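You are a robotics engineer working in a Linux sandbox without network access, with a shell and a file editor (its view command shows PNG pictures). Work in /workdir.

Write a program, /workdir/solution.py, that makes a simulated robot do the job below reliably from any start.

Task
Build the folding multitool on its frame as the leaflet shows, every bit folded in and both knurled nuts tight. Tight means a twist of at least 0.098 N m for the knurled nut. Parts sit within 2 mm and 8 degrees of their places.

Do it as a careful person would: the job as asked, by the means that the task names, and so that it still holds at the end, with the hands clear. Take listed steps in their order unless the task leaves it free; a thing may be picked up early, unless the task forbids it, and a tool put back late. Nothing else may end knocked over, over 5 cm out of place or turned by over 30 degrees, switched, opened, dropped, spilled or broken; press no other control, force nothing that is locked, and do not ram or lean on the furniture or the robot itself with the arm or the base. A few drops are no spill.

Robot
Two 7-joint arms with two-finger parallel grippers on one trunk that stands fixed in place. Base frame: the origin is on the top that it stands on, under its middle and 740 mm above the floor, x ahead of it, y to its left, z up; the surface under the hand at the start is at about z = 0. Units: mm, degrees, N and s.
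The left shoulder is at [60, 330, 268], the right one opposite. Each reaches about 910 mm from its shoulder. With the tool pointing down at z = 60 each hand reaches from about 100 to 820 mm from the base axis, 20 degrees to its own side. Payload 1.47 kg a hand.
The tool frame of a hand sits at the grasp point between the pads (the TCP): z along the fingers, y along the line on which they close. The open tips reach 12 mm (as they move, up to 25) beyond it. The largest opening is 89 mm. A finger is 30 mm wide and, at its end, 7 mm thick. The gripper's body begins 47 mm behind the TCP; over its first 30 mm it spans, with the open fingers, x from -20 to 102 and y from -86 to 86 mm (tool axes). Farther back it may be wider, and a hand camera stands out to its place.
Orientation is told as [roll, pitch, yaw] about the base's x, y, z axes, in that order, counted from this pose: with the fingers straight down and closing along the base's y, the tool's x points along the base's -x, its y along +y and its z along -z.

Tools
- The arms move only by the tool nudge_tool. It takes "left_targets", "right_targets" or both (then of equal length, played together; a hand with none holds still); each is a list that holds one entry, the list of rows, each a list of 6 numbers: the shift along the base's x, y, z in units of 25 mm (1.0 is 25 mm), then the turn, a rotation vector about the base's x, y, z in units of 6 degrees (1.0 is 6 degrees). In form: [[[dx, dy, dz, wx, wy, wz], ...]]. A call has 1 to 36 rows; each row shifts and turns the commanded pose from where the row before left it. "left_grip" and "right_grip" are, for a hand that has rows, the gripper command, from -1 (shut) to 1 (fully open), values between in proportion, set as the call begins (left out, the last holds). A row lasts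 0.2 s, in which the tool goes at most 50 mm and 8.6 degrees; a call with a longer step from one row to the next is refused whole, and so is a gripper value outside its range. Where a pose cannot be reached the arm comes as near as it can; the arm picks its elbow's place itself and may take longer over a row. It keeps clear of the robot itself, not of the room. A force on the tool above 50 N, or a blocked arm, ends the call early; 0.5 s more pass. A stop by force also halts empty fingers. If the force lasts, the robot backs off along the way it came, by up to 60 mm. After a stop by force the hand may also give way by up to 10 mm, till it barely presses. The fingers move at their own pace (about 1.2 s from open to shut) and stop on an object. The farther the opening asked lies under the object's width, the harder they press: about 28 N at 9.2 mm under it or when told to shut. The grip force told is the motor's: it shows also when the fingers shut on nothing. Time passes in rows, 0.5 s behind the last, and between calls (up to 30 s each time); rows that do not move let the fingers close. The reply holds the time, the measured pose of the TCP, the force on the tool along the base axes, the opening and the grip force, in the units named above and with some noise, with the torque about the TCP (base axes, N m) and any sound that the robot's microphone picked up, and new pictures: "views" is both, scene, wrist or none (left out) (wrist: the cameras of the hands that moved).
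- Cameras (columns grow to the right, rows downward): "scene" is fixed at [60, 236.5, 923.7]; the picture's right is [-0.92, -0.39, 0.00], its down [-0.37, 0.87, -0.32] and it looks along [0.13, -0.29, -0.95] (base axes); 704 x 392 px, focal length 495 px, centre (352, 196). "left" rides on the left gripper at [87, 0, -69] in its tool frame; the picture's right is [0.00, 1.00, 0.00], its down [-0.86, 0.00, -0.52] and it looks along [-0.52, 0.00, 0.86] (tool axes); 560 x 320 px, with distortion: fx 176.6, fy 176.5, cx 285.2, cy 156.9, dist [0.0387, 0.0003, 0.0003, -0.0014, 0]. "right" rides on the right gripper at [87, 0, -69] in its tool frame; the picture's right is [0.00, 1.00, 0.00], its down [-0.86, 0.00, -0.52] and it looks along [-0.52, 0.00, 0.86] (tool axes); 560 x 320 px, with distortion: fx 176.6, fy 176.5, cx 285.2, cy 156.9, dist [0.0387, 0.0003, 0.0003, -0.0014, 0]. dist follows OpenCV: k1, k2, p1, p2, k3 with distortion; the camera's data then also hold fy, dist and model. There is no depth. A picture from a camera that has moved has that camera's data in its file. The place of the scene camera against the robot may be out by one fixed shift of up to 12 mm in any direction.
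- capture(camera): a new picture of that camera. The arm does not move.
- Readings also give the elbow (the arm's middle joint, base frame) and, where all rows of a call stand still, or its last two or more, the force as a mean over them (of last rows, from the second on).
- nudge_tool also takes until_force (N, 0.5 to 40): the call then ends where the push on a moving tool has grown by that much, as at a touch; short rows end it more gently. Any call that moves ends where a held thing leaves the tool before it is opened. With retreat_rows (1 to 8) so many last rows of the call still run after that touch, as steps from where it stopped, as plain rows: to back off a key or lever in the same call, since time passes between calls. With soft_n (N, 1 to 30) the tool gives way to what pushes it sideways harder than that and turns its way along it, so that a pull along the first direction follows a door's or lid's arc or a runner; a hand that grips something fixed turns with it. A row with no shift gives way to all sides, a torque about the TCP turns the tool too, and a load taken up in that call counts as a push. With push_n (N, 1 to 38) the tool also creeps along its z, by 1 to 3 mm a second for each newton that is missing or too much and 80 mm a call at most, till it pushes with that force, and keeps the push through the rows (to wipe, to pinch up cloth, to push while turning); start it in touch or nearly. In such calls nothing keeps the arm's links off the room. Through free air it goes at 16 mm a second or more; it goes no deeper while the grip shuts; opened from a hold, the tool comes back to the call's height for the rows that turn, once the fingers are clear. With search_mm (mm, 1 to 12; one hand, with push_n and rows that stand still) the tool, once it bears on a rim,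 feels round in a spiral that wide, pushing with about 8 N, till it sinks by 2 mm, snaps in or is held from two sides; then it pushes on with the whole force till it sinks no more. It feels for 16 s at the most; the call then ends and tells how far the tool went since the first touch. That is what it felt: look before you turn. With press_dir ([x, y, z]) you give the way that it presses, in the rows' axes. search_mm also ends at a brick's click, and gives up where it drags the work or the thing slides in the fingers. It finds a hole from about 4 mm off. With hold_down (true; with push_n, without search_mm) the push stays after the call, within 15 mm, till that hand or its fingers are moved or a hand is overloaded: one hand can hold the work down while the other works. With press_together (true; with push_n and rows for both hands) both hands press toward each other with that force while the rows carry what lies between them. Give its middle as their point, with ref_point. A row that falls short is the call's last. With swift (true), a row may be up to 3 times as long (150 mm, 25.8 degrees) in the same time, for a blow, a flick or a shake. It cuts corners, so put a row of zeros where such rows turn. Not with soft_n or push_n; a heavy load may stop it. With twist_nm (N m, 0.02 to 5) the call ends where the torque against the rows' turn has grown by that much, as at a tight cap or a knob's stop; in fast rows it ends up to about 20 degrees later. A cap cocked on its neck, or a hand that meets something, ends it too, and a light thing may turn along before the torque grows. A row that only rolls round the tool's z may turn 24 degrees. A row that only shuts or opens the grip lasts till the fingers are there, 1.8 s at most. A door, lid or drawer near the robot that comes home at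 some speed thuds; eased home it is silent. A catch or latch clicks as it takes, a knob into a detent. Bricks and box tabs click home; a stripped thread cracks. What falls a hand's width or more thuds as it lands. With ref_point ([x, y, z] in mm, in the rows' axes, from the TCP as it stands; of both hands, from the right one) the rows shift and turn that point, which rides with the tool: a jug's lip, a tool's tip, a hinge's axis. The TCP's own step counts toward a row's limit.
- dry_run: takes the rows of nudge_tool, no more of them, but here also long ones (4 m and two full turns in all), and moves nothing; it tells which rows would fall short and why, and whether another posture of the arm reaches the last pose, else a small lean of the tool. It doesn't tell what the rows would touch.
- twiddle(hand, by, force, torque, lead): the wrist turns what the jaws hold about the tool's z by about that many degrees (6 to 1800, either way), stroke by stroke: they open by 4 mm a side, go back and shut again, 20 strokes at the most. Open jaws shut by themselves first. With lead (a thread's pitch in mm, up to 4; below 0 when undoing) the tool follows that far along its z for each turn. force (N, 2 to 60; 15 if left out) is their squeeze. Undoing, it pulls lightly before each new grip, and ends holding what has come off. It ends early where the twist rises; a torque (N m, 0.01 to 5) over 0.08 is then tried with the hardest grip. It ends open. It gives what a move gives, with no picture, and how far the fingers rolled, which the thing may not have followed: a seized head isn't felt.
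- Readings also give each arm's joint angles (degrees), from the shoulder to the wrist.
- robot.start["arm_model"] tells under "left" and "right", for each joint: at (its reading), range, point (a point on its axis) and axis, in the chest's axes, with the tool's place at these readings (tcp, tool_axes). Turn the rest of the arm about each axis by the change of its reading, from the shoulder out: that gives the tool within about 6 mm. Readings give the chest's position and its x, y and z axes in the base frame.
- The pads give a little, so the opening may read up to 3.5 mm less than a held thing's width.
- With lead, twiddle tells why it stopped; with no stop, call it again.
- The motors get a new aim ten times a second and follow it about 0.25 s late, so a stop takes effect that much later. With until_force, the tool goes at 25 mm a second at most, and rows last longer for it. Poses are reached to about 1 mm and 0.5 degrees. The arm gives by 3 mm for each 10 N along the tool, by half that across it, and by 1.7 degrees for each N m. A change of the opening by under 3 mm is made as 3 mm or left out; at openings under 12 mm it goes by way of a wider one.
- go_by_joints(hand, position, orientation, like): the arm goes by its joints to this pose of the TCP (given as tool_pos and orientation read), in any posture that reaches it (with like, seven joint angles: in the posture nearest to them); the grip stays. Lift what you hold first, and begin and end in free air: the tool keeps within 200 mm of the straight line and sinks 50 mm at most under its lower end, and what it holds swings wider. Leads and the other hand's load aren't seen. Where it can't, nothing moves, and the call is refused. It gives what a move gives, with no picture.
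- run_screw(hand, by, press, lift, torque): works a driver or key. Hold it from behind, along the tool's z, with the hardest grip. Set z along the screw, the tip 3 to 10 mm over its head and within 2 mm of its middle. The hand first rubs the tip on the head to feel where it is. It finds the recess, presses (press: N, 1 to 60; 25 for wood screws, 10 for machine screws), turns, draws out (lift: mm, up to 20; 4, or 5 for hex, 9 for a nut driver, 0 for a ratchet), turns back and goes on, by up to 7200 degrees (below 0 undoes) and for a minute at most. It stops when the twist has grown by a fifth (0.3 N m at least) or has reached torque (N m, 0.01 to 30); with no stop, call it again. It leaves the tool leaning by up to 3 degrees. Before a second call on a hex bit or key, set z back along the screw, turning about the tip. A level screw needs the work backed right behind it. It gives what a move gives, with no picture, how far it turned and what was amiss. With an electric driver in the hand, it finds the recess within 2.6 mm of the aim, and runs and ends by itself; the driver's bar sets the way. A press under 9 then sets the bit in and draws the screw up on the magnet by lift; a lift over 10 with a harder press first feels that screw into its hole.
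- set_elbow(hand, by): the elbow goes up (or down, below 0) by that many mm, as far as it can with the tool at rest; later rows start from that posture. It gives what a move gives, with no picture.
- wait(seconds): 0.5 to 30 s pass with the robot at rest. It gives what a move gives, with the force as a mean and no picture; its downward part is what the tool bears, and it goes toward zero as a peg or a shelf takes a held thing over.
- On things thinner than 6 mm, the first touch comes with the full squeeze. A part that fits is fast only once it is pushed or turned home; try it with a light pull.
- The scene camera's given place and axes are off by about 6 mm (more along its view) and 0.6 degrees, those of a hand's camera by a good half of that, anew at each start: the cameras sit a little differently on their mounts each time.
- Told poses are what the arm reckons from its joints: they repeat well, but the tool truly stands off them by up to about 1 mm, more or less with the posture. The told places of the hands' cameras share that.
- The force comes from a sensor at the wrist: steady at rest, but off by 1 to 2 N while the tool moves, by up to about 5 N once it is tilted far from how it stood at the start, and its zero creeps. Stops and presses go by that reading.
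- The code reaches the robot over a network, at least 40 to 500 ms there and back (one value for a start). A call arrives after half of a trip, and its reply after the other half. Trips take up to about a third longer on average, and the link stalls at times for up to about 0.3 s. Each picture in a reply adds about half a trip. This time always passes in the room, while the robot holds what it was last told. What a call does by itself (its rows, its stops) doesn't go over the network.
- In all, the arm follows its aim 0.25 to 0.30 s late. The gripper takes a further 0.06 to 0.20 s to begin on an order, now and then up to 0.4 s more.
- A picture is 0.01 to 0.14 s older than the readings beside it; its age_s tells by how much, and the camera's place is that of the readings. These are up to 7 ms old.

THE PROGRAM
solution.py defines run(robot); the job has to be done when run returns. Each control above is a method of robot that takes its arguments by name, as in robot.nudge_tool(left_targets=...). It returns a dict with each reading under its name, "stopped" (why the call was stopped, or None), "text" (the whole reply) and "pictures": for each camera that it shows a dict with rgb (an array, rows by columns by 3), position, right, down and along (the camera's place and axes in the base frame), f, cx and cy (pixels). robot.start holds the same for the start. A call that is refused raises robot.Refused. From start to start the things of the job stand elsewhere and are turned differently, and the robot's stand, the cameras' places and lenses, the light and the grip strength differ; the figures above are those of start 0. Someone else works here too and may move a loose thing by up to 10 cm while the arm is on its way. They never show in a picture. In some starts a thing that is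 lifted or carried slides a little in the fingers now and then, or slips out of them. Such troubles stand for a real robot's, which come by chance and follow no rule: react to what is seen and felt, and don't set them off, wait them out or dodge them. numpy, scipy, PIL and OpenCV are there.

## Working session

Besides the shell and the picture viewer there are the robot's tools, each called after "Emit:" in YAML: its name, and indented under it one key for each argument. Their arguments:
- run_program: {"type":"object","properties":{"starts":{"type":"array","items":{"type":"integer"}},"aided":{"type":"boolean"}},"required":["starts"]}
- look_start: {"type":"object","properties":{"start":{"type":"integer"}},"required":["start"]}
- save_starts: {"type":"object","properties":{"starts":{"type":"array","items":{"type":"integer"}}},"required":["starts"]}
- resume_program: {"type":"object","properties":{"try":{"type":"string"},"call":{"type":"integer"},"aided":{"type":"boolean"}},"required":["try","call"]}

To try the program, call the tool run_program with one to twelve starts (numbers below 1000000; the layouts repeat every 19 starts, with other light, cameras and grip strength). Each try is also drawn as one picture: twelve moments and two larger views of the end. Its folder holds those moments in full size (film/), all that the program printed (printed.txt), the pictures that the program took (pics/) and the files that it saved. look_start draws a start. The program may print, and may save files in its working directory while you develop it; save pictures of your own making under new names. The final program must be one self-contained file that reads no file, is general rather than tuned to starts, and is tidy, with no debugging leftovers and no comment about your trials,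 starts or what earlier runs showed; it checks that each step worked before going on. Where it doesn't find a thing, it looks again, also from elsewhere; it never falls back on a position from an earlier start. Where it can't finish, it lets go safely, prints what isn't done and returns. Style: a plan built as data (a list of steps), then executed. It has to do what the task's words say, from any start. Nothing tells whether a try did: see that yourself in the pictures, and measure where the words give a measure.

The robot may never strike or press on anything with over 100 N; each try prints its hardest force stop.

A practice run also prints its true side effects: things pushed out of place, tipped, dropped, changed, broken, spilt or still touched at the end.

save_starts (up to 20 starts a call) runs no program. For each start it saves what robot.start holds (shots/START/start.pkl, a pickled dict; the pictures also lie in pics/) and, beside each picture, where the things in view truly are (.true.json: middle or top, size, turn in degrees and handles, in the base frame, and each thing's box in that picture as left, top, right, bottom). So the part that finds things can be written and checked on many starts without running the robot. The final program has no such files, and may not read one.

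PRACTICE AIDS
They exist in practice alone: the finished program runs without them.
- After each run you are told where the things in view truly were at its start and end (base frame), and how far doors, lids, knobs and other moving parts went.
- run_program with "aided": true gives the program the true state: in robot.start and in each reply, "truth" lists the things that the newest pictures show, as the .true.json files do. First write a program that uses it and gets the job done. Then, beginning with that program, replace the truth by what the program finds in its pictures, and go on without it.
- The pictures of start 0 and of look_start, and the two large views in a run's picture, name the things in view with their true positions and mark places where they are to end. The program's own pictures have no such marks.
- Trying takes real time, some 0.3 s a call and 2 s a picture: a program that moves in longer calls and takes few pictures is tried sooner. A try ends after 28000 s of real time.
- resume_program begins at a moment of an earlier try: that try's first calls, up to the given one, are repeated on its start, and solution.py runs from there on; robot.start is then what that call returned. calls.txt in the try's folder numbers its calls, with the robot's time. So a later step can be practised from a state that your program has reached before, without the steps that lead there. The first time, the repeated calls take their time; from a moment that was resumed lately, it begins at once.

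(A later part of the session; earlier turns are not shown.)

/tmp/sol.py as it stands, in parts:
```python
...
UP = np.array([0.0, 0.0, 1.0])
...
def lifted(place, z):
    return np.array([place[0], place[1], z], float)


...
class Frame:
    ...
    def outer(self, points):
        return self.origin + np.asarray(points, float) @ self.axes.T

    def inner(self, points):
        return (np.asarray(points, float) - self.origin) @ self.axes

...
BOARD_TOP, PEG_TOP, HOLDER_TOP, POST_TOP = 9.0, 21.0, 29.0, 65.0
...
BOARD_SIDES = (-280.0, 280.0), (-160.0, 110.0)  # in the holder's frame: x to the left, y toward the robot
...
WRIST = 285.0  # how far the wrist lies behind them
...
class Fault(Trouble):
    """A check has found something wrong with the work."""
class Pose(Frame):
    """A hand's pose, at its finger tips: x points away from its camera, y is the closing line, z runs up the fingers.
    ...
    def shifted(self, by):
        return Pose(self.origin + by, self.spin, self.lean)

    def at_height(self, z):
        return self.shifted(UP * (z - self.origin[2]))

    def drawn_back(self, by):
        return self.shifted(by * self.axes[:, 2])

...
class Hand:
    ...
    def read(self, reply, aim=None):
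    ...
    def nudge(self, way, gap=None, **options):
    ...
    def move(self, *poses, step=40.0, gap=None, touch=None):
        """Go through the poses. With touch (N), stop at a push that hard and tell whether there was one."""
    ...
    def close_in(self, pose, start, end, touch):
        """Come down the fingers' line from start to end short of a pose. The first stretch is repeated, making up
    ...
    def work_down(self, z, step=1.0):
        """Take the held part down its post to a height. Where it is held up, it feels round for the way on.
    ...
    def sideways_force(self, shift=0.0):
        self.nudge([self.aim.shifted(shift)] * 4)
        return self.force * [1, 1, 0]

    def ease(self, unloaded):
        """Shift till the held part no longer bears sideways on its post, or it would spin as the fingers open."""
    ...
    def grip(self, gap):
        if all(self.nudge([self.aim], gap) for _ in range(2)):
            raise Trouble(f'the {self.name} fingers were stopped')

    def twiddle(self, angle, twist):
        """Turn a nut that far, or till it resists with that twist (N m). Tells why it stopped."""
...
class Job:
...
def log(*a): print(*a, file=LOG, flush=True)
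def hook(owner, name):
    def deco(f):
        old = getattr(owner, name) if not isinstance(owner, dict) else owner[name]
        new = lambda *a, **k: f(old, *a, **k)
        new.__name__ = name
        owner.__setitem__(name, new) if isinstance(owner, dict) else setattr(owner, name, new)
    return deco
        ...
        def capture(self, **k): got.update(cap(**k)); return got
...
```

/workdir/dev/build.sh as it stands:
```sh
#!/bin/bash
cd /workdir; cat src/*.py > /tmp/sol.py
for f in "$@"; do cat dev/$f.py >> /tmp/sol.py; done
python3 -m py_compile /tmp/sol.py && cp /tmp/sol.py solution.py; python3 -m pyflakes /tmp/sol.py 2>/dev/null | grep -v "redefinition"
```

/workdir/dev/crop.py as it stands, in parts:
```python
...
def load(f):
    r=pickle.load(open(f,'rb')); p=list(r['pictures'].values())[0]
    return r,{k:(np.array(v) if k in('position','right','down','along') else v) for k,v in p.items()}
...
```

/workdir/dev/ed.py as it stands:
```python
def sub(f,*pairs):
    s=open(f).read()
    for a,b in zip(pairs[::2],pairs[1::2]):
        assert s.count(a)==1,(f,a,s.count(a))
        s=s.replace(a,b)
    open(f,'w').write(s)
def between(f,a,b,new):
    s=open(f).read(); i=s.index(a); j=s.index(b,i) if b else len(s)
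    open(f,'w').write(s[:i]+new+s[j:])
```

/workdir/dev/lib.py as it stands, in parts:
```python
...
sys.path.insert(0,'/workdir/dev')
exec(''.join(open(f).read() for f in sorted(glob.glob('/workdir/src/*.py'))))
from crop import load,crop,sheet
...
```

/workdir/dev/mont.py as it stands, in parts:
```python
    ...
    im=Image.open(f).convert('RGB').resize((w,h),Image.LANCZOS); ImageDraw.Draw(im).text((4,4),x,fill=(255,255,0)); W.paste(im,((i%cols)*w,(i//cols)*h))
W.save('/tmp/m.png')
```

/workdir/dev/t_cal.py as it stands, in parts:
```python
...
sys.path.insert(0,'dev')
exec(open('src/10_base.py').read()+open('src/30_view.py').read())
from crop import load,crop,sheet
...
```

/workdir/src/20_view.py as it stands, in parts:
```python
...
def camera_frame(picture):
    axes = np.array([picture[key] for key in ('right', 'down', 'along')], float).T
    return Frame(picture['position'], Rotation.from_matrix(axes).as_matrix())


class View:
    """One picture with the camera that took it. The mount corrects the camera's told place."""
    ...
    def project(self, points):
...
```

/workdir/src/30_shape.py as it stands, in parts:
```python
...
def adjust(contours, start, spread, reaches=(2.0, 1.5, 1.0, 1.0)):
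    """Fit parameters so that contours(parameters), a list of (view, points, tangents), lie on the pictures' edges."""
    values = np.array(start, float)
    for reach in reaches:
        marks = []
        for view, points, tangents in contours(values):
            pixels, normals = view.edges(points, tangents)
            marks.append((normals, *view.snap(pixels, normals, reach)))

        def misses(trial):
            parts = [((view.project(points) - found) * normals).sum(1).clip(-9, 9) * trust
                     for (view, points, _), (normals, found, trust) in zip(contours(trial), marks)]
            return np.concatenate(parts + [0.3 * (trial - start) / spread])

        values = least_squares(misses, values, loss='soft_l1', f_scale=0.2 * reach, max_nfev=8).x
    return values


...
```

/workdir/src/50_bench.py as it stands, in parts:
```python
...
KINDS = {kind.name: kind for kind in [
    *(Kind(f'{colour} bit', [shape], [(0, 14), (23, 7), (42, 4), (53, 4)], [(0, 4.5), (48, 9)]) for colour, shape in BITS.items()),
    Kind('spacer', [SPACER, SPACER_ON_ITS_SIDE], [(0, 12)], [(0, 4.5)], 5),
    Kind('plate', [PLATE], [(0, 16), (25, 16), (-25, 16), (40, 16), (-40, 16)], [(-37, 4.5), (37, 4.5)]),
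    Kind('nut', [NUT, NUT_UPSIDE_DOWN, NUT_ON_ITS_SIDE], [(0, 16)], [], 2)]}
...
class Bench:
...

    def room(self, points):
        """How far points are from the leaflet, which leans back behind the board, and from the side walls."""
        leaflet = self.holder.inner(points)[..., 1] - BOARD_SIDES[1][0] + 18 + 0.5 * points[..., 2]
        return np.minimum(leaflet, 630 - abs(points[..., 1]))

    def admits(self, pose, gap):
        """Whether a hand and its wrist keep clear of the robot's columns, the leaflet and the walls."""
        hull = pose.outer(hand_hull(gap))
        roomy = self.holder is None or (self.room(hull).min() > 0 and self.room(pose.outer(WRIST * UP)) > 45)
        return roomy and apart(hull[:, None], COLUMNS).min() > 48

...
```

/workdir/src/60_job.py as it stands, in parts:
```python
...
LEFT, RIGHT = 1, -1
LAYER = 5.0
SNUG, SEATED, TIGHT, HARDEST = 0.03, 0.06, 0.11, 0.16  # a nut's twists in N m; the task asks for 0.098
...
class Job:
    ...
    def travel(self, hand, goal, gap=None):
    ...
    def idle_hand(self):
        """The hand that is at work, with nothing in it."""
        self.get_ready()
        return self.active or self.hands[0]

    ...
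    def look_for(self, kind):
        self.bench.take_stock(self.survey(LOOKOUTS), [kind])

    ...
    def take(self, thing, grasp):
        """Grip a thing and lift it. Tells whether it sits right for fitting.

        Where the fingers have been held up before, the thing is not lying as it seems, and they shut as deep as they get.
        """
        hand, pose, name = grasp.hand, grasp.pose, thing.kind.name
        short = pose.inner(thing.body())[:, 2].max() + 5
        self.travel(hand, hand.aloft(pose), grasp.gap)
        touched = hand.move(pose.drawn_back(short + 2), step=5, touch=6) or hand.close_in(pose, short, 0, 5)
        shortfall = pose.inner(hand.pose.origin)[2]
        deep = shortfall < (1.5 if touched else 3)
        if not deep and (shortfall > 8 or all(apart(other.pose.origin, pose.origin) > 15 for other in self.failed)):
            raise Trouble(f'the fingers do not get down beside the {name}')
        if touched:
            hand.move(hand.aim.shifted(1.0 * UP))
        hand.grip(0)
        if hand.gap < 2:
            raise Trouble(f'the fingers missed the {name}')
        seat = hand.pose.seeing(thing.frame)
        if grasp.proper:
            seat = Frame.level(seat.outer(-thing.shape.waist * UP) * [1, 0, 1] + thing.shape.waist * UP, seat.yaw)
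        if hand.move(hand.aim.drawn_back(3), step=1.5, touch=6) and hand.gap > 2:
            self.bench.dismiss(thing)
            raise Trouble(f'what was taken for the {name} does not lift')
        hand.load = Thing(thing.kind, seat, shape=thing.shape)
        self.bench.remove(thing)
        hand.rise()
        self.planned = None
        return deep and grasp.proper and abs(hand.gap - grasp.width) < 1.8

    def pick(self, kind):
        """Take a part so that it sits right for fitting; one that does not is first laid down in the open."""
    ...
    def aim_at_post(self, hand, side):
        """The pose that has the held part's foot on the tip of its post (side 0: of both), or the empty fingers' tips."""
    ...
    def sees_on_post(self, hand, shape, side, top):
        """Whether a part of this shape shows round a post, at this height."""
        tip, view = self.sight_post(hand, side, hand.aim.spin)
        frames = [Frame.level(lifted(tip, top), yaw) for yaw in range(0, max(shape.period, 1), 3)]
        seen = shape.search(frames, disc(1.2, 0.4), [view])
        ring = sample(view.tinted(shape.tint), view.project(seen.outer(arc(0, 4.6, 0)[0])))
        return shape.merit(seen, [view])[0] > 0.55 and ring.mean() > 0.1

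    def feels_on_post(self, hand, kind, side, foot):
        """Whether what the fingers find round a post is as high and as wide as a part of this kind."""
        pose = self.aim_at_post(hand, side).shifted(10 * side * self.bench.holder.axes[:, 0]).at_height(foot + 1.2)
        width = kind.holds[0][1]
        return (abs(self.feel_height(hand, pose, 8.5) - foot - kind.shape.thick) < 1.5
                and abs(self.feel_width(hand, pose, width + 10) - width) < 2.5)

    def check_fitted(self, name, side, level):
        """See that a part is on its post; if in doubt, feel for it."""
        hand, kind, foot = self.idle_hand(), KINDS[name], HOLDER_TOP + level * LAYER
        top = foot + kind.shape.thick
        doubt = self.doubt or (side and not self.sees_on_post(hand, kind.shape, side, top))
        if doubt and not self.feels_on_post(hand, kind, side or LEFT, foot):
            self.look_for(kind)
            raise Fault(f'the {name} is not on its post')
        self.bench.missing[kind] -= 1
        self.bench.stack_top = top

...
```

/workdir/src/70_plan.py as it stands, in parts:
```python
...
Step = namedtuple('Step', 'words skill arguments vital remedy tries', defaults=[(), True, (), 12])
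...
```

```bash
cd /workdir && sed -n 1,40p src/20_view.py && cat > /tmp/t_top.py <<'E'
import pickle,numpy as np,cv2,sys
exec(''.join(open('/workdir/src/'+f).read() for f in ('10_base.py','20_view.py','30_shape.py')))
ims=[]
for s in (10,12):
    S=pickle.load(open(f'/workdir/shots/{s}/start.pkl','rb'))
    xs=np.arange(800,-200,-4.); ys=np.arange(1000,-1000,-4.)
    P=np.stack([*np.meshgrid(xs,ys,indexing='ij'),np.zeros((len(xs),len(ys)))],-1)
    row=[]
    for n in ('left','right'):
        p=S['pictures'][n]; v=View(p,camera_frame(p),np.zeros(6),None,np.array([[0,0,0.],[0,0,0]]))
        uv=v.project(P.reshape(-1,3)).reshape(*P.shape[:2],2).astype(np.float32)
        im=cv2.remap(p['rgb'],uv[...,0],uv[...,1],cv2.INTER_LINEAR)
        for y in range(-900,901,100):
            c=int((1000-y)/4); cv2.line(im,(c,0),(c,12),(255,0,0),1)
            if y%300==0: cv2.putText(im,str(y),(c-12,24),0,0.35,(255,255,0))
        row.append(im)
    ims.append(np.hstack(row))
cv2.imwrite('/tmp/m.png',np.vstack(ims)[...,::-1])
E
python3 /tmp/t_top.py
```

```text
# ---------------------------------------------------------------- pictures

BOARD_COLOUR = np.array([96, 110, 100], np.float32)


def sample(image, pixels, method=cv2.INTER_LINEAR):
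    pixels = np.asarray(pixels, np.float32)
    grid = pixels if pixels.ndim == 3 else pixels[None]
    values = cv2.remap(image, grid[..., 0], grid[..., 1], method)
    return values if pixels.ndim == 3 else values[0]


def camera_frame(picture):
    axes = np.array([picture[key] for key in ('right', 'down', 'along')], float).T
    return Frame(picture['position'], Rotation.from_matrix(axes).as_matrix())


class View:
    """One picture with the camera that took it. The mount corrects the camera's told place."""

    def __init__(self, picture, told, mount, board_colour=None, finger_corners=None):
        self.rgb = np.asarray(picture['rgb'], np.float32)
        self.told, self.camera = told, told.moved(mount)
        self.focal = np.array([picture['f'], picture.get('fy', picture['f'])])
        self.centre = np.array([picture['cx'], picture['cy']])
        self.lens = np.zeros(5) if picture.get('dist') is None else picture['dist']
        self.fingers = None if finger_corners is None else self.project(finger_corners)
        self.board_colour = self.greenest_colour() if board_colour is None else board_colour
        smooth = cv2.GaussianBlur(self.rgb, (0, 0), 0.6)
        self.du = cv2.Scharr(smooth, -1, 1, 0) / 32
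        self.dv = cv2.Scharr(smooth, -1, 0, 1) / 32
        uu, vv, uv = ((a * b).sum(2) for a, b in ((self.du, self.du), (self.dv, self.dv), (self.du, self.dv)))
        grain = np.sqrt(np.percentile(uu + vv, 40)) + 0.7
        self.sway = np.dstack([uu - vv, 2 * uv]) / (uu + vv + (2.5 * grain) ** 2)[..., None]
        self.tints = {}

    def greenest_colour(self):
        """The colour of the green board, as this camera renders it."""Traceback (most recent call last):
  File "/tmp/t_top.py", line 10, in <module>
    p=S['pictures'][n]; v=View(p,camera_frame(p),np.zeros(6),None,np.array([[0,0,0.],[0,0,0]]))
                          ~~~~^^^^^^^^^^^^^^^^^^^^^^^^^^^^^^^^^^^^^^^^^^^^^^^^^^^^^^^^^^^^^^^^^
  File "<string>", line 127, in __init__
  File "<string>", line 139, in greenest_colour
  File "<string>", line 108, in sample
cv2.error: OpenCV(4.12.0) /io/opencv/modules/imgproc/src/imgwarp.cpp:1703: error: (-215:Assertion failed) !_map1.empty() in function 'remap'
```

```bash
cd /workdir && sed -i 's/np.zeros(6),None,np.array(\[\[0,0,0.\],\[0,0,0\]\]))/np.zeros(6),BOARD_COLOUR)/' /tmp/t_top.py && python3 /tmp/t_top.py
```

```text
(no output)
```

View /tmp/m.png

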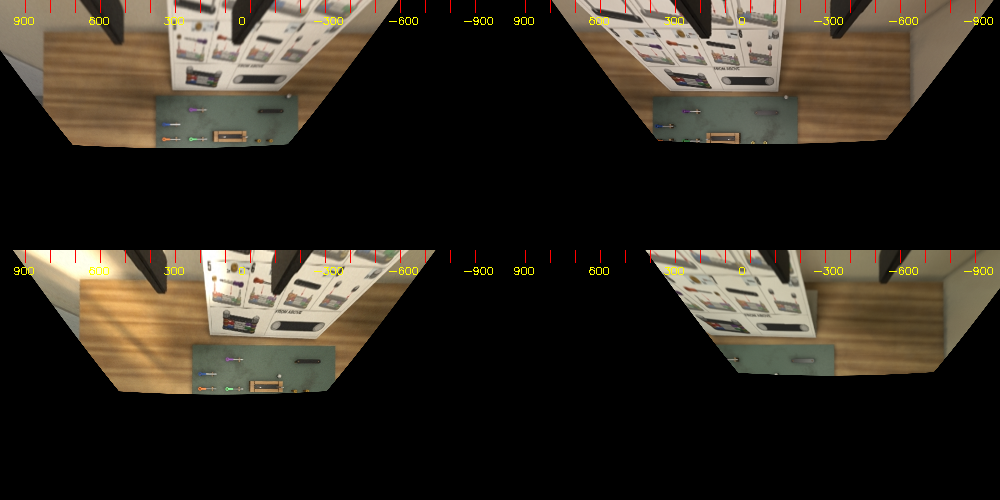

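```bash
cd /workdir && python3 - <<'E'
import sys; sys.path.insert(0,'dev')
from ed import *
between('src/50_bench.py', "    def room(self", "    def admits(", '''    def room(self, points):
        """How far points are from the leaflet, which leans back behind the board, and from the table's ends."""
        local = self.holder.inner(points)
        return np.minimum(local[..., 1] - BOARD_SIDES[1][0] + 18 + 0.5 * points[..., 2], 715 - abs(local[..., 0]))

''')
sub('src/50_bench.py', "self.room(pose.outer(WRIST * UP)) > 45", "self.room(pose.outer(WRIST * UP)) > 35")
sub('src/60_job.py', "if hand.move(hand.aim.drawn_back(3), step=1.5, touch=6) and hand.gap > 2:", "if hand.move(hand.aim.shifted(4 * UP), step=1.5, touch=6) and hand.gap > 2:")
between('src/60_job.py', "    def check_fitted(", "        self.bench.missing[kind] -= 1", '''    def check_fitted(self, name, side, level):
        """A part is on its post if two of three agree: it was slid home, it is seen there, it is felt there."""
        hand, kind, foot = self.idle_hand(), KINDS[name], HOLDER_TOP + level * LAYER
        top = foot + kind.shape.thick
        signs = [not self.doubt, not side or self.sees_on_post(hand, kind.shape, side, top)]
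        if not (all(signs) or (any(signs) and self.feels_on_post(hand, kind, side or LEFT, foot))):
            self.look_for(kind)
            raise Fault(f'the {name} is not on its post')
''')
E
cat > dev/exp22.py <<'E'


def bits_now(hand):
    T = hand.robot.capture(camera=hand.name).get('truth', [])
    v = {t['name'][0] if 'bit' in t['name'] else 'F': round((t['yaw'] + 180) % 180 - 90) for t in T if 'bit' in t['name'] and t['centre'][2] > 29 or 'frame' in t['name']}
    nuts = [(t['yaw'], t['centre'], t['tilt']) for t in T if 'nut' in t['name'] and t['centre'][2] > 50]
    return ' '.join('%s%d' % x for x in sorted(v.items())) + ' | %s' % nuts
def cycles(job):
    rng = np.random.default_rng(int(abs(job.hands[0].camera.origin[0] * 1e6 + job.bench.holder.origin[0] * 1e3)))
    hand = job.pick(KINDS['nut'])
    pose = job.aim_at_post(hand, LEFT)
    hand.load = None
    spin, place, z = pose.spin, pose.origin, pose.origin[2]
    todo = [(v, dx) for v in range(5) for dx in (-0.6, 0.6)]
    for k in rng.permutation(10):
        v, dx = todo[k]
        note = lambda what: log('CYC', v, dx, what, bits_now(hand), '| F', (hand.force - unloaded).round(1), 'z %.1f' % hand.pose.origin[2])
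        pose = Pose(lifted(place + [dx, 0, 0], z), spin)
        job.travel(hand, pose.drawn_back(6))
        unloaded = hand.sideways_force()
        note('before')
        hand.close_in(pose, 6, -5, 5)
        hand.work_down(z - 1.9)
        note('on')
        if v == 0:
            hand.twiddle(360, SEATED); note('twiddled')
        elif v == 1:
            hand.move(Pose(hand.aim.origin - 0.4 * UP, hand.aim.spin - 170)); hand.sideways_force(); note('turned')
            hand.ease(unloaded); note('eased')
            hand.grip(24); note('opened')
        elif v == 2:
            hand.ease(unloaded); hand.grip(24); note('opened')
            hand.twiddle(360, SNUG); note('twiddled')
        elif v == 3:
            low = hand.aim
            hand.ease(unloaded); hand.grip(24); note('opened')
            hand.move(hand.aim.at_height(80), step=4); hand.grip(0.1)
            hand.move(hand.aim.at_height(70), step=1, touch=3)
            a = hand.aim
            hand.nudge([Pose(a.origin, a.spin - 8 * i) for i in range(1, 22)], push_n=4); note('rubbed')
            hand.move(hand.aim.at_height(80), step=4); hand.grip(26)
            hand.move(Pose(low.origin, hand.aim.spin), step=3)
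        elif v == 4:
            hand.ease(unloaded); hand.twiddle(360, SNUG); note('twiddled')
        reply = hand.robot.twiddle(hand=hand.name, by=-900, force=7.5, lead=-0.8); st = hand.read(reply)
        log('UNDO', v, st, [x for x in reply['text'].split('\n') if 'rolled' in x])
        place = (place + hand.pose.origin) / 2
        note('undone')
        hand.grip(0)
        if hand.move(hand.aim.shifted(4 * UP), step=1, touch=6) or hand.gap < 13:
            log('CYC stuck or lost', hand.gap); return
        hand.move(hand.aim.at_height(z + 12), step=4)
@hook(globals(), 'make_plan')
def _(old):
    return [*old()[:10], Step('cycles', cycles, vital=False, tries=1)]
E
dev/build.sh debug exp22
```

```text
(no output)
```

Emit:
run_program:
  starts: [135,145,147,149,39,143,136,146,101,104,132,133]
  aided: true

```text
start 135: the program ran to its end; ended at 763 s after 511 calls; force stops 0; side effects: tool nut is still touched; picture: runs/062_start135/film.png
truly, at the start (base frame, mm): blue hex bit middle [355.0, 264.0, 24.0], turned -90.0 degrees; brass spacer middle [245.0, -65.0, 24.0], turned -90.0 degrees; green star bit middle [300.0, 164.0, 24.0], turned -90.0 degrees; brass spacer middle [245.0, -110.0, 24.0], turned -90.0 degrees; red hex bit middle [245.0, 263.0, 24.0], turned -90.0 degrees; brass spacer middle [245.0, -155.0, 24.0], turned -90.0 degrees; purple cross bit middle [410.0, 164.0, 24.0], turned -90.0 degrees; brass spacer middle [293.0, -65.0, 24.0], turned -90.0 degrees; orange hex bit middle [300.0, 264.0, 24.0], turned -90.0 degrees; brass spacer middle [293.0, -110.0, 24.0], turned -90.0 degrees; black side plate middle [405.0, -115.0, 23.0], turned -90.0 degrees; knurled nut middle [461.0, 45.0, 14.0], turned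 -85.0 degrees; knurled nut middle [205.0, -31.0, 14.0], turned 86.0 degrees; multitool frame middle [310.0, 45.0, 45.0], turned -90.0 degrees; multitool leaflet middle [597.0, 56.0, 133.0], turned -90.0 degrees; multitool job board middle [335.0, 45.0, 14.0], turned -90.0 degrees
truly, at the end (base frame, mm): blue hex bit middle [334.0, 69.0, 37.0], turned -12.0 degrees; brass spacer middle [245.0, -65.0, 24.0], turned -90.0 degrees; green star bit middle [355.0, 64.0, 33.0], turned 164.0 degrees; brass spacer middle [245.0, -110.0, 24.0], turned -90.0 degrees; red hex bit middle [245.0, 263.0, 24.0], turned -90.0 degrees; brass spacer middle [245.0, -155.0, 24.0], turned -90.0 degrees; purple cross bit middle [410.0, 164.0, 24.0], turned -90.0 degrees; orange hex bit middle [300.0, 263.0, 24.0], turned -90.0 degrees; knurled nut middle [461.0, 45.0, 14.0], turned -85.0 degrees; knurled nut middle [321.0, 61.0, 80.0], turned -14.0 degrees; multitool frame middle [347.0, 62.0, 45.0], turned -13.0 degrees; multitool job board middle [335.0, 45.0, 14.0], turned -90.0 degrees; multitool leaflet middle [597.0, 56.0, 133.0], turned -90.0 degrees
put the green bit on the right post: the green bit slipped out of the fingers
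The multitool is built, with every bit folded in and both nuts tight.

start 145: the program ran to its end; ended at 481 s after 329 calls; force stops 0; side effects: none; picture: runs/062_start145/film.png
truly, at the start (base frame, mm): blue hex bit middle [305.0, 164.0, 24.0], turned -90.0 degrees; brass spacer middle [195.0, -165.0, 24.0], turned -90.0 degrees; green star bit middle [250.0, 63.0, 24.0], turned -90.0 degrees; brass spacer middle [195.0, -210.0, 24.0], turned -90.0 degrees; red hex bit middle [195.0, 163.0, 24.0], turned -90.0 degrees; brass spacer middle [195.0, -255.0, 24.0], turned -90.0 degrees; purple cross bit middle [360.0, 64.0, 24.0], turned -90.0 degrees; brass spacer middle [243.0, -165.0, 24.0], turned -90.0 degrees; orange hex bit middle [250.0, 163.0, 24.0], turned -90.0 degrees; brass spacer middle [243.0, -210.0, 24.0], turned -90.0 degrees; black side plate middle [355.0, -215.0, 23.0], turned -90.0 degrees; knurled nut middle [194.0, -226.0, 14.0], turned -97.0 degrees; knurled nut middle [299.0, -110.0, 14.0], turned 141.0 degrees; multitool leaflet middle [550.0, -55.0, 133.0], turned -92.0 degrees; multitool frame middle [260.0, -55.0, 45.0], turned -90.0 degrees; multitool job board middle [285.0, -55.0, 14.0], turned -90.0 degrees
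truly, at the end (base frame, mm): blue hex bit middle [262.0, 2.0, 45.0], turned 44.0 degrees; brass spacer middle [195.0, -165.0, 24.0], turned -90.0 degrees; green star bit middle [193.0, -54.0, 17.0], turned 116.0 degrees; brass spacer middle [195.0, -210.0, 24.0], turned -90.0 degrees; red hex bit middle [195.0, 163.0, 24.0], turned -90.0 degrees; purple cross bit middle [360.0, 64.0, 24.0], turned -90.0 degrees; brass spacer middle [207.0, -77.0, 18.0], turned -114.0 degrees; orange hex bit middle [250.0, 164.0, 24.0], turned -90.0 degrees; brass spacer middle [243.0, -210.0, 24.0], turned -90.0 degrees; black side plate middle [355.0, -215.0, 23.0], turned -90.0 degrees; knurled nut middle [194.0, -226.0, 14.0], turned -97.0 degrees; knurled nut middle [304.0, -22.0, 17.0], turned 123.0 degrees; multitool frame middle [219.0, -46.0, 40.0], turned -121.0 degrees; multitool job board middle [285.0, -55.0, 14.0], turned -90.0 degrees; multitool leaflet middle [550.0, -55.0, 133.0], turned -92.0 degrees
The multitool is built, with every bit folded in and both nuts tight.

start 147: the program ran to its end; ended at 826 s after 459 calls; force stops 0; side effects: tool frame tipped; picture: runs/062_start147/film.png
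truly, at the start (base frame, mm): blue hex bit middle [305.0, 164.0, 24.0], turned -90.0 degrees; brass spacer middle [195.0, -165.0, 24.0], turned -90.0 degrees; green star bit middle [250.0, 63.0, 24.0], turned -90.0 degrees; red hex bit middle [195.0, 163.0, 24.0], turned -90.0 degrees; brass spacer middle [195.0, -255.0, 24.0], turned -90.0 degrees; purple cross bit middle [360.0, 64.0, 24.0], turned -90.0 degrees; brass spacer middle [243.0, -165.0, 24.0], turned -90.0 degrees; orange hex bit middle [250.0, 163.0, 24.0], turned -90.0 degrees; brass spacer middle [243.0, -210.0, 24.0], turned -90.0 degrees; black side plate middle [355.0, -215.0, 23.0], turned -90.0 degrees; knurled nut middle [293.0, -201.0, 14.0], turned 137.0 degrees; knurled nut middle [308.0, 23.0, 14.0], turned 18.0 degrees; multitool leaflet middle [546.0, -52.0, 133.0], turned -91.0 degrees; multitool frame middle [260.0, -55.0, 45.0], turned -90.0 degrees; multitool job board middle [285.0, -55.0, 14.0], turned -90.0 degrees
truly, at the end (base frame, mm): blue hex bit middle [296.0, -9.0, 25.0], turned -29.0 degrees; brass spacer middle [195.0, -165.0, 24.0], turned -90.0 degrees; green star bit middle [323.0, 2.0, 14.0], turned 174.0 degrees; brass spacer middle [195.0, -210.0, 24.0], turned -90.0 degrees; red hex bit middle [195.0, 163.0, 24.0], turned -90.0 degrees; brass spacer middle [195.0, -255.0, 24.0], turned -90.0 degrees; purple cross bit middle [360.0, 63.0, 24.0], turned -90.0 degrees; brass spacer middle [349.0, -5.0, 19.0], turned -92.0 degrees; orange hex bit middle [250.0, 163.0, 24.0], turned -90.0 degrees; brass spacer middle [243.0, -210.0, 24.0], turned -90.0 degrees; black side plate middle [355.0, -215.0, 23.0], turned -90.0 degrees; knurled nut middle [293.0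, -201.0, 14.0], turned 137.0 degrees; knurled nut middle [283.0, 34.0, 17.0], turned 173.0 degrees; multitool frame middle [313.0, 3.0, 25.0], turned -18.0 degrees; multitool job board middle [285.0, -55.0, 14.0], turned -90.0 degrees; multitool leaflet middle [546.0, -52.0, 133.0], turned -91.0 degrees
The multitool is built, with every bit folded in and both nuts tight.

start 149: the program ran to its end; ended at 542 s after 361 calls; force stops 0; side effects: none; picture: runs/062_start149/film.png
truly, at the start (base frame, mm): blue hex bit middle [355.0, 263.0, 24.0], turned -90.0 degrees; brass spacer middle [245.0, -65.0, 24.0], turned -90.0 degrees; green star bit middle [300.0, 163.0, 24.0], turned -90.0 degrees; brass spacer middle [245.0, -110.0, 24.0], turned -90.0 degrees; red hex bit middle [245.0, 263.0, 24.0], turned -90.0 degrees; brass spacer middle [245.0, -155.0, 24.0], turned -90.0 degrees; purple cross bit middle [410.0, 163.0, 24.0], turned -90.0 degrees; brass spacer middle [293.0, -65.0, 24.0], turned -90.0 degrees; orange hex bit middle [300.0, 263.0, 24.0], turned -90.0 degrees; brass spacer middle [293.0, -110.0, 24.0], turned -90.0 degrees; black side plate middle [405.0, -115.0, 23.0], turned -90.0 degrees; knurled nut middle [397.0, -27.0, 14.0], turned 85.0 degrees; knurled nut middle [412.0, 88.0, 14.0], turned -51.0 degrees; multitool leaflet middle [599.0, 68.0, 133.0], turned -87.0 degrees; multitool frame middle [310.0, 45.0, 45.0], turned -90.0 degrees; multitool job board middle [335.0, 45.0, 14.0], turned -90.0 degrees
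truly, at the end (base frame, mm): blue hex bit middle [313.0, 56.0, 36.0], turned -84.0 degrees; brass spacer middle [245.0, -65.0, 24.0], turned -90.0 degrees; green star bit middle [318.0, 34.0, 37.0], turned 74.0 degrees; brass spacer middle [245.0, -110.0, 24.0], turned -90.0 degrees; red hex bit middle [245.0, 263.0, 24.0], turned -90.0 degrees; brass spacer middle [245.0, -155.0, 24.0], turned -90.0 degrees; purple cross bit middle [410.0, 163.0, 24.0], turned -90.0 degrees; orange hex bit middle [300.0, 263.0, 24.0], turned -90.0 degrees; brass spacer middle [293.0, -110.0, 24.0], turned -90.0 degrees; black side plate middle [405.0, -115.0, 23.0], turned -90.0 degrees; knurled nut middle [397.0, -27.0, 14.0], turned 85.0 degrees; knurled nut middle [310.0, 82.0, 69.0], turned -132.0 degrees; multitool frame middle [310.0, 45.0, 45.0], turned -90.0 degrees; multitool job board middle [335.0, 45.0, 14.0], turned -90.0 degrees; multitool leaflet middle [599.0, 68.0, 133.0], turned -87.0 degrees
The multitool is built, with every bit folded in and both nuts tight.

start 39: the program ran to its end; ended at 1130 s after 517 calls; force stops 0; side effects: tool nut is still touched; picture: runs/062_start39/film.png
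truly, at the start (base frame, mm): blue hex bit middle [355.0, 214.0, 24.0], turned -90.0 degrees; brass spacer middle [245.0, -115.0, 24.0], turned -90.0 degrees; green star bit middle [300.0, 114.0, 24.0], turned -90.0 degrees; brass spacer middle [245.0, -160.0, 24.0], turned -90.0 degrees; red hex bit middle [245.0, 213.0, 24.0], turned -90.0 degrees; brass spacer middle [245.0, -205.0, 24.0], turned -90.0 degrees; purple cross bit middle [410.0, 114.0, 24.0], turned -90.0 degrees; brass spacer middle [293.0, -115.0, 24.0], turned -90.0 degrees; orange hex bit middle [300.0, 214.0, 24.0], turned -90.0 degrees; brass spacer middle [293.0, -160.0, 24.0], turned -90.0 degrees; black side plate middle [405.0, -165.0, 23.0], turned -90.0 degrees; knurled nut middle [158.0, -186.0, 5.0], turned 37.0 degrees; knurled nut middle [436.0, -109.0, 14.0], turned -99.0 degrees; multitool leaflet middle [601.0, -13.0, 133.0], turned -92.0 degrees; multitool frame middle [310.0, -5.0, 45.0], turned -90.0 degrees; multitool job board middle [335.0, -5.0, 14.0], turned -90.0 degrees
truly, at the end (base frame, mm): blue hex bit middle [309.0, 1.0, 48.0], turned -92.0 degrees; brass spacer middle [245.0, -115.0, 24.0], turned -90.0 degrees; green star bit middle [317.0, -21.0, 51.0], turned 75.0 degrees; brass spacer middle [245.0, -160.0, 24.0], turned -90.0 degrees; red hex bit middle [245.0, 214.0, 24.0], turned -90.0 degrees; purple cross bit middle [410.0, 114.0, 24.0], turned -90.0 degrees; brass spacer middle [310.0, -47.0, 49.0], turned -75.0 degrees; orange hex bit middle [300.0, 214.0, 24.0], turned -90.0 degrees; brass spacer middle [293.0, -160.0, 24.0], turned -90.0 degrees; black side plate middle [405.0, -165.0, 23.0], turned -90.0 degrees; knurled nut middle [158.0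, -186.0, 5.0], turned 37.0 degrees; knurled nut middle [309.0, 28.0, 84.0], turned -69.0 degrees; multitool frame middle [310.0, -10.0, 61.0], turned -90.0 degrees; multitool job board middle [335.0, -5.0, 14.0], turned -90.0 degrees; multitool leaflet middle [601.0, -13.0, 133.0], turned -92.0 degrees
The multitool is built, with every bit folded in and both nuts tight.

start 143: the program ran to its end; ended at 629 s after 368 calls; force stops 0; side effects: tool frame tipped; picture: runs/062_start143/film.png
truly, at the start (base frame, mm): blue hex bit middle [305.0, 313.0, 24.0], turned -90.0 degrees; green star bit middle [250.0, 213.0, 24.0], turned -90.0 degrees; purple cross bit middle [360.0, 213.0, 24.0], turned -90.0 degrees; brass spacer middle [243.0, -15.0, 24.0], turned -90.0 degrees; orange hex bit middle [250.0, 313.0, 24.0], turned -90.0 degrees; brass spacer middle [243.0, -60.0, 24.0], turned -90.0 degrees; black side plate middle [355.0, -65.0, 23.0], turned -90.0 degrees; knurled nut middle [415.0, -139.0, 14.0], turned 129.0 degrees; knurled nut middle [224.0, -145.0, 14.0], turned -23.0 degrees; multitool leaflet middle [538.0, 99.0, 133.0], turned -90.0 degrees; multitool frame middle [260.0, 95.0, 45.0], turned -90.0 degrees; multitool job board middle [285.0, 95.0, 14.0], turned -90.0 degrees
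truly, at the end (base frame, mm): blue hex bit middle [223.0, 130.0, 24.0], turned 121.0 degrees; brass spacer middle [195.0, -15.0, 24.0], turned -90.0 degrees; green star bit middle [200.0, 138.0, 14.0], turned -31.0 degrees; brass spacer middle [195.0, -60.0, 24.0], turned -90.0 degrees; purple cross bit middle [360.0, 213.0, 24.0], turned -90.0 degrees; brass spacer middle [181.0, 155.0, 19.0], turned 132.0 degrees; brass spacer middle [243.0, -60.0, 24.0], turned -90.0 degrees; black side plate middle [355.0, -65.0, 23.0], turned -90.0 degrees; knurled nut middle [415.0, -139.0, 14.0], turned 129.0 degrees; knurled nut middle [218.0, 87.0, 22.0], turned -58.0 degrees; multitool frame middle [206.0, 129.0, 25.0], turned 135.0 degrees; multitool job board middle [285.0, 95.0, 14.0], turned -90.0 degrees; multitool leaflet middle [538.0, 99.0, 133.0], turned -90.0 degrees
The multitool is built, with every bit folded in and both nuts tight.

start 136: the program ran to its end; ended at 972 s after 454 calls; force stops 0; side effects: tool frame tipped; picture: runs/062_start136/film.png
truly, at the start (base frame, mm): blue hex bit middle [305.0, 264.0, 24.0], turned -90.0 degrees; brass spacer middle [195.0, -65.0, 24.0], turned -90.0 degrees; green star bit middle [250.0, 163.0, 24.0], turned -90.0 degrees; brass spacer middle [195.0, -110.0, 24.0], turned -90.0 degrees; red hex bit middle [195.0, 263.0, 24.0], turned -90.0 degrees; brass spacer middle [195.0, -155.0, 24.0], turned -90.0 degrees; purple cross bit middle [360.0, 164.0, 24.0], turned -90.0 degrees; brass spacer middle [243.0, -65.0, 24.0], turned -90.0 degrees; orange hex bit middle [250.0, 263.0, 24.0], turned -90.0 degrees; brass spacer middle [243.0, -110.0, 24.0], turned -90.0 degrees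; black side plate middle [355.0, -115.0, 23.0], turned -90.0 degrees; knurled nut middle [218.0, 86.0, 14.0], turned 39.0 degrees; knurled nut middle [115.0, -81.0, 5.0], turned 18.0 degrees; multitool leaflet middle [543.0, 71.0, 133.0], turned -88.0 degrees; multitool frame middle [260.0, 45.0, 45.0], turned -90.0 degrees; multitool job board middle [285.0, 45.0, 14.0], turned -90.0 degrees
truly, at the end (base frame, mm): blue hex bit middle [288.0, 63.0, 29.0], turned 4.0 degrees; brass spacer middle [195.0, -65.0, 24.0], turned -90.0 degrees; green star bit middle [309.0, 58.0, 23.0], turned 179.0 degrees; brass spacer middle [195.0, -110.0, 24.0], turned -90.0 degrees; red hex bit middle [195.0, 263.0, 24.0], turned -90.0 degrees; brass spacer middle [195.0, -155.0, 24.0], turned -90.0 degrees; purple cross bit middle [360.0, 163.0, 24.0], turned -90.0 degrees; brass spacer middle [335.0, 63.0, 18.0], turned 0.0 degrees; orange hex bit middle [250.0, 263.0, 24.0], turned -90.0 degrees; brass spacer middle [243.0, -110.0, 24.0], turned -90.0 degrees; black side plate middle [355.0, -115.0, 23.0], turned -90.0 degrees; knurled nut middle [262.0, 29.0, 33.0], turned -7.0 degrees; knurled nut middle [115.0, -81.0, 5.0], turned 18.0 degrees; multitool frame middle [299.0, 52.0, 27.0], turned 0.0 degrees; multitool job board middle [285.0, 45.0, 14.0], turned -90.0 degrees; multitool leaflet middle [543.0, 71.0, 133.0], turned -88.0 degrees
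The multitool is built, with every bit folded in and both nuts tight.

start 146: the program ran to its end; ended at 679 s after 441 calls; force stops 0; side effects: tool frame tipped; picture: runs/062_start146/film.png
truly, at the start (base frame, mm): blue hex bit middle [355.0, 314.0, 24.0], turned -90.0 degrees; brass spacer middle [245.0, -15.0, 24.0], turned -90.0 degrees; green star bit middle [300.0, 214.0, 24.0], turned -90.0 degrees; brass spacer middle [245.0, -60.0, 24.0], turned -90.0 degrees; red hex bit middle [245.0, 313.0, 24.0], turned -90.0 degrees; brass spacer middle [245.0, -105.0, 24.0], turned -90.0 degrees; purple cross bit middle [410.0, 214.0, 24.0], turned -90.0 degrees; brass spacer middle [293.0, -15.0, 24.0], turned -90.0 degrees; orange hex bit middle [300.0, 314.0, 24.0], turned -90.0 degrees; brass spacer middle [293.0, -60.0, 24.0], turned -90.0 degrees; black side plate middle [405.0, -65.0, 23.0], turned -90.0 degrees; knurled nut middle [442.0, -145.0, 14.0], turned -52.0 degrees; knurled nut middle [168.0, -220.0, 5.0], turned -157.0 degrees; multitool frame middle [310.0, 95.0, 45.0], turned -90.0 degrees; multitool leaflet middle [599.0, 99.0, 133.0], turned -89.0 degrees; multitool job board middle [335.0, 95.0, 14.0], turned -90.0 degrees
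truly, at the end (base frame, mm): blue hex bit middle [274.0, 124.0, 25.0], turned 136.0 degrees; brass spacer middle [245.0, -15.0, 24.0], turned -90.0 degrees; green star bit middle [247.0, 126.0, 14.0], turned -20.0 degrees; brass spacer middle [245.0, -60.0, 24.0], turned -90.0 degrees; brass spacer middle [245.0, -105.0, 24.0], turned -90.0 degrees; purple cross bit middle [410.0, 214.0, 24.0], turned -90.0 degrees; brass spacer middle [225.0, 139.0, 19.0], turned 148.0 degrees; brass spacer middle [293.0, -60.0, 24.0], turned -90.0 degrees; black side plate middle [405.0, -65.0, 23.0], turned -90.0 degrees; knurled nut middle [276.0, 82.0, 17.0], turned -26.0 degrees; knurled nut middle [168.0, -220.0, 5.0], turned -157.0 degrees; multitool frame middle [257.0, 120.0, 25.0], turned 144.0 degrees; multitool job board middle [335.0, 95.0, 14.0], turned -90.0 degrees; multitool leaflet middle [599.0, 99.0, 133.0], turned -89.0 degrees
put the blue bit on the left post: the blue bit slipped out of the fingers
The multitool is built, with every bit folded in and both nuts tight.

start 101: the program ran to its end; ended at 773 s after 410 calls; force stops 0; side effects: tool frame tipped; picture: runs/062_start101/film.png
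truly, at the start (base frame, mm): blue hex bit middle [355.0, 214.0, 24.0], turned -90.0 degrees; brass spacer middle [245.0, -115.0, 24.0], turned -90.0 degrees; green star bit middle [300.0, 114.0, 24.0], turned -90.0 degrees; brass spacer middle [245.0, -160.0, 24.0], turned -90.0 degrees; red hex bit middle [245.0, 213.0, 24.0], turned -90.0 degrees; brass spacer middle [245.0, -205.0, 24.0], turned -90.0 degrees; purple cross bit middle [410.0, 114.0, 24.0], turned -90.0 degrees; brass spacer middle [293.0, -115.0, 24.0], turned -90.0 degrees; orange hex bit middle [300.0, 214.0, 24.0], turned -90.0 degrees; brass spacer middle [293.0, -160.0, 24.0], turned -90.0 degrees; black side plate middle [405.0, -165.0, 23.0], turned -90.0 degrees; knurled nut middle [231.0, 42.0, 14.0], turned 29.0 degrees; knurled nut middle [178.0, -268.0, 5.0], turned 71.0 degrees; multitool leaflet middle [601.0, -35.0, 133.0], turned -89.0 degrees; multitool frame middle [310.0, -5.0, 45.0], turned -90.0 degrees; multitool job board middle [335.0, -5.0, 14.0], turned -90.0 degrees
truly, at the end (base frame, mm): blue hex bit middle [300.0, 73.0, 22.0], turned 36.0 degrees; brass spacer middle [245.0, -115.0, 24.0], turned -90.0 degrees; green star bit middle [311.0, 93.0, 15.0], turned -114.0 degrees; brass spacer middle [245.0, -160.0, 24.0], turned -90.0 degrees; red hex bit middle [245.0, 213.0, 24.0], turned -90.0 degrees; brass spacer middle [245.0, -205.0, 24.0], turned -90.0 degrees; purple cross bit middle [410.0, 113.0, 24.0], turned -90.0 degrees; orange hex bit middle [300.0, 213.0, 24.0], turned -90.0 degrees; brass spacer middle [293.0, -160.0, 24.0], turned -90.0 degrees; knurled nut middle [261.0, 71.0, 17.0], turned 61.0 degrees; knurled nut middle [178.0, -268.0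, 5.0], turned 71.0 degrees; multitool frame middle [300.0, 88.0, 25.0], turned 51.0 degrees; multitool job board middle [335.0, -5.0, 14.0], turned -90.0 degrees; multitool leaflet middle [601.0, -35.0, 133.0], turned -89.0 degrees
put a spacer on the right post: the spacer does not go onto the post
The multitool is built, with every bit folded in and both nuts tight.

start 104: the program ran to its end; ended at 449 s after 351 calls; force stops 0; side effects: tool frame tipped; picture: runs/062_start104/film.png
truly, at the start (base frame, mm): blue hex bit middle [305.0, 164.0, 24.0], turned -90.0 degrees; brass spacer middle [195.0, -165.0, 24.0], turned -90.0 degrees; green star bit middle [250.0, 63.0, 24.0], turned -90.0 degrees; brass spacer middle [195.0, -210.0, 24.0], turned -90.0 degrees; red hex bit middle [195.0, 163.0, 24.0], turned -90.0 degrees; brass spacer middle [195.0, -255.0, 24.0], turned -90.0 degrees; purple cross bit middle [360.0, 64.0, 24.0], turned -90.0 degrees; brass spacer middle [243.0, -165.0, 24.0], turned -90.0 degrees; orange hex bit middle [250.0, 163.0, 24.0], turned -90.0 degrees; brass spacer middle [243.0, -210.0, 24.0], turned -90.0 degrees; black side plate middle [355.0, -215.0, 23.0], turned -90.0 degrees; multitool leaflet middle [545.0, -35.0, 133.0], turned -89.0 degrees; multitool frame middle [260.0, -55.0, 45.0], turned -90.0 degrees; multitool job board middle [285.0, -55.0, 14.0], turned -90.0 degrees
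truly, at the end (base frame, mm): blue hex bit middle [281.0, -47.0, 31.0], turned -22.0 degrees; brass spacer middle [195.0, -165.0, 24.0], turned -90.0 degrees; green star bit middle [297.0, -60.0, 25.0], turned 153.0 degrees; brass spacer middle [195.0, -210.0, 24.0], turned -90.0 degrees; red hex bit middle [195.0, 163.0, 24.0], turned -90.0 degrees; brass spacer middle [195.0, -255.0, 24.0], turned -90.0 degrees; purple cross bit middle [360.0, 64.0, 24.0], turned -90.0 degrees; brass spacer middle [322.0, -67.0, 17.0], turned -29.0 degrees; orange hex bit middle [250.0, 163.0, 24.0], turned -90.0 degrees; brass spacer middle [243.0, -210.0, 24.0], turned -90.0 degrees; black side plate middle [355.0, -215.0, 23.0], turned -90.0 degrees; knurled nut middle [243.0, -69.0, 37.0], turned -19.0 degrees; knurled nut middle [8.0, -117.0, 5.0], turned 162.0 degrees; multitool frame middle [286.0, -62.0, 28.0], turned -24.0 degrees; multitool job board middle [285.0, -55.0, 14.0], turned -90.0 degrees; multitool leaflet middle [545.0, -35.0, 133.0], turned -89.0 degrees
The multitool is built, with every bit folded in and both nuts tight.

start 132: the program ran to its end; ended at 422 s after 317 calls; force stops 0; side effects: tool frame tipped; picture: runs/062_start132/film.png
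truly, at the start (base frame, mm): blue hex bit middle [305.0, 164.0, 24.0], turned -90.0 degrees; green star bit middle [250.0, 63.0, 24.0], turned -90.0 degrees; red hex bit middle [195.0, 163.0, 24.0], turned -90.0 degrees; brass spacer middle [195.0, -255.0, 24.0], turned -90.0 degrees; purple cross bit middle [360.0, 64.0, 24.0], turned -90.0 degrees; brass spacer middle [243.0, -165.0, 24.0], turned -90.0 degrees; orange hex bit middle [250.0, 163.0, 24.0], turned -90.0 degrees; brass spacer middle [243.0, -210.0, 24.0], turned -90.0 degrees; black side plate middle [355.0, -215.0, 23.0], turned -90.0 degrees; knurled nut middle [196.0, -79.0, 14.0], turned 62.0 degrees; knurled nut middle [392.0, -248.0, 14.0], turned -64.0 degrees; multitool leaflet middle [553.0, -76.0, 133.0], turned -93.0 degrees; multitool frame middle [260.0, -55.0, 45.0], turned -90.0 degrees; multitool job board middle [285.0, -55.0, 14.0], turned -90.0 degrees
truly, at the end (base frame, mm): blue hex bit middle [216.0, -19.0, 21.0], turned 112.0 degrees; brass spacer middle [195.0, -165.0, 24.0], turned -90.0 degrees; green star bit middle [196.0, -5.0, 14.0], turned -40.0 degrees; brass spacer middle [195.0, -210.0, 24.0], turned -90.0 degrees; red hex bit middle [195.0, 163.0, 24.0], turned -90.0 degrees; brass spacer middle [195.0, -255.0, 24.0], turned -90.0 degrees; brass spacer middle [180.0, 15.0, 19.0], turned 120.0 degrees; orange hex bit middle [250.0, 163.0, 24.0], turned -90.0 degrees; brass spacer middle [243.0, -210.0, 24.0], turned -90.0 degrees; black side plate middle [355.0, -215.0, 23.0], turned -90.0 degrees; knurled nut middle [209.0, -56.0, 17.0], turned 109.0 degrees; knurled nut middle [392.0, -248.0, 14.0], turned -64.0 degrees; multitool frame middle [203.0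, -13.0, 24.0], turned 126.0 degrees; multitool job board middle [285.0, -55.0, 14.0], turned -90.0 degrees; multitool leaflet middle [553.0, -76.0, 133.0], turned -93.0 degrees
The multitool is built, with every bit folded in and both nuts tight.

start 133: the program ran to its end; ended at 640 s after 408 calls; force stops 0; side effects: tool frame tipped; picture: runs/062_start133/film.png
truly, at the start (base frame, mm): blue hex bit middle [305.0, 214.0, 24.0], turned -90.0 degrees; brass spacer middle [195.0, -115.0, 24.0], turned -90.0 degrees; green star bit middle [250.0, 113.0, 24.0], turned -90.0 degrees; brass spacer middle [195.0, -160.0, 24.0], turned -90.0 degrees; red hex bit middle [195.0, 213.0, 24.0], turned -90.0 degrees; brass spacer middle [195.0, -205.0, 24.0], turned -90.0 degrees; purple cross bit middle [360.0, 114.0, 24.0], turned -90.0 degrees; brass spacer middle [243.0, -115.0, 24.0], turned -90.0 degrees; orange hex bit middle [250.0, 213.0, 24.0], turned -90.0 degrees; brass spacer middle [243.0, -160.0, 24.0], turned -90.0 degrees; black side plate middle [355.0, -165.0, 23.0], turned -90.0 degrees; knurled nut middle [119.0, 100.0, 5.0], turned -78.0 degrees; knurled nut middle [406.0, -182.0, 14.0], turned -155.0 degrees; multitool leaflet middle [551.0, -18.0, 133.0], turned -92.0 degrees; multitool frame middle [260.0, -5.0, 45.0], turned -90.0 degrees; multitool job board middle [285.0, -5.0, 14.0], turned -90.0 degrees
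truly, at the end (base frame, mm): blue hex bit middle [215.0, 38.0, 21.0], turned -117.0 degrees; brass spacer middle [195.0, -115.0, 24.0], turned -90.0 degrees; green star bit middle [195.0, 25.0, 14.0], turned 36.0 degrees; brass spacer middle [195.0, -160.0, 24.0], turned -90.0 degrees; red hex bit middle [195.0, 213.0, 24.0], turned -90.0 degrees; brass spacer middle [195.0, -205.0, 24.0], turned -90.0 degrees; purple cross bit middle [360.0, 113.0, 24.0], turned -90.0 degrees; brass spacer middle [176.0, 7.0, 19.0], turned -105.0 degrees; orange hex bit middle [250.0, 213.0, 24.0], turned -90.0 degrees; brass spacer middle [243.0, -160.0, 24.0], turned -90.0 degrees; knurled nut middle [211.0, 75.0, 17.0], turned -150.0 degrees; multitool frame middle [202.0, 33.0, 24.0], turned -130.0 degrees; multitool job board middle [285.0, -5.0, 14.0], turned -90.0 degrees; multitool leaflet middle [551.0, -18.0, 133.0], turned -92.0 degrees
The multitool is built, with every bit folded in and both nuts tight.
```

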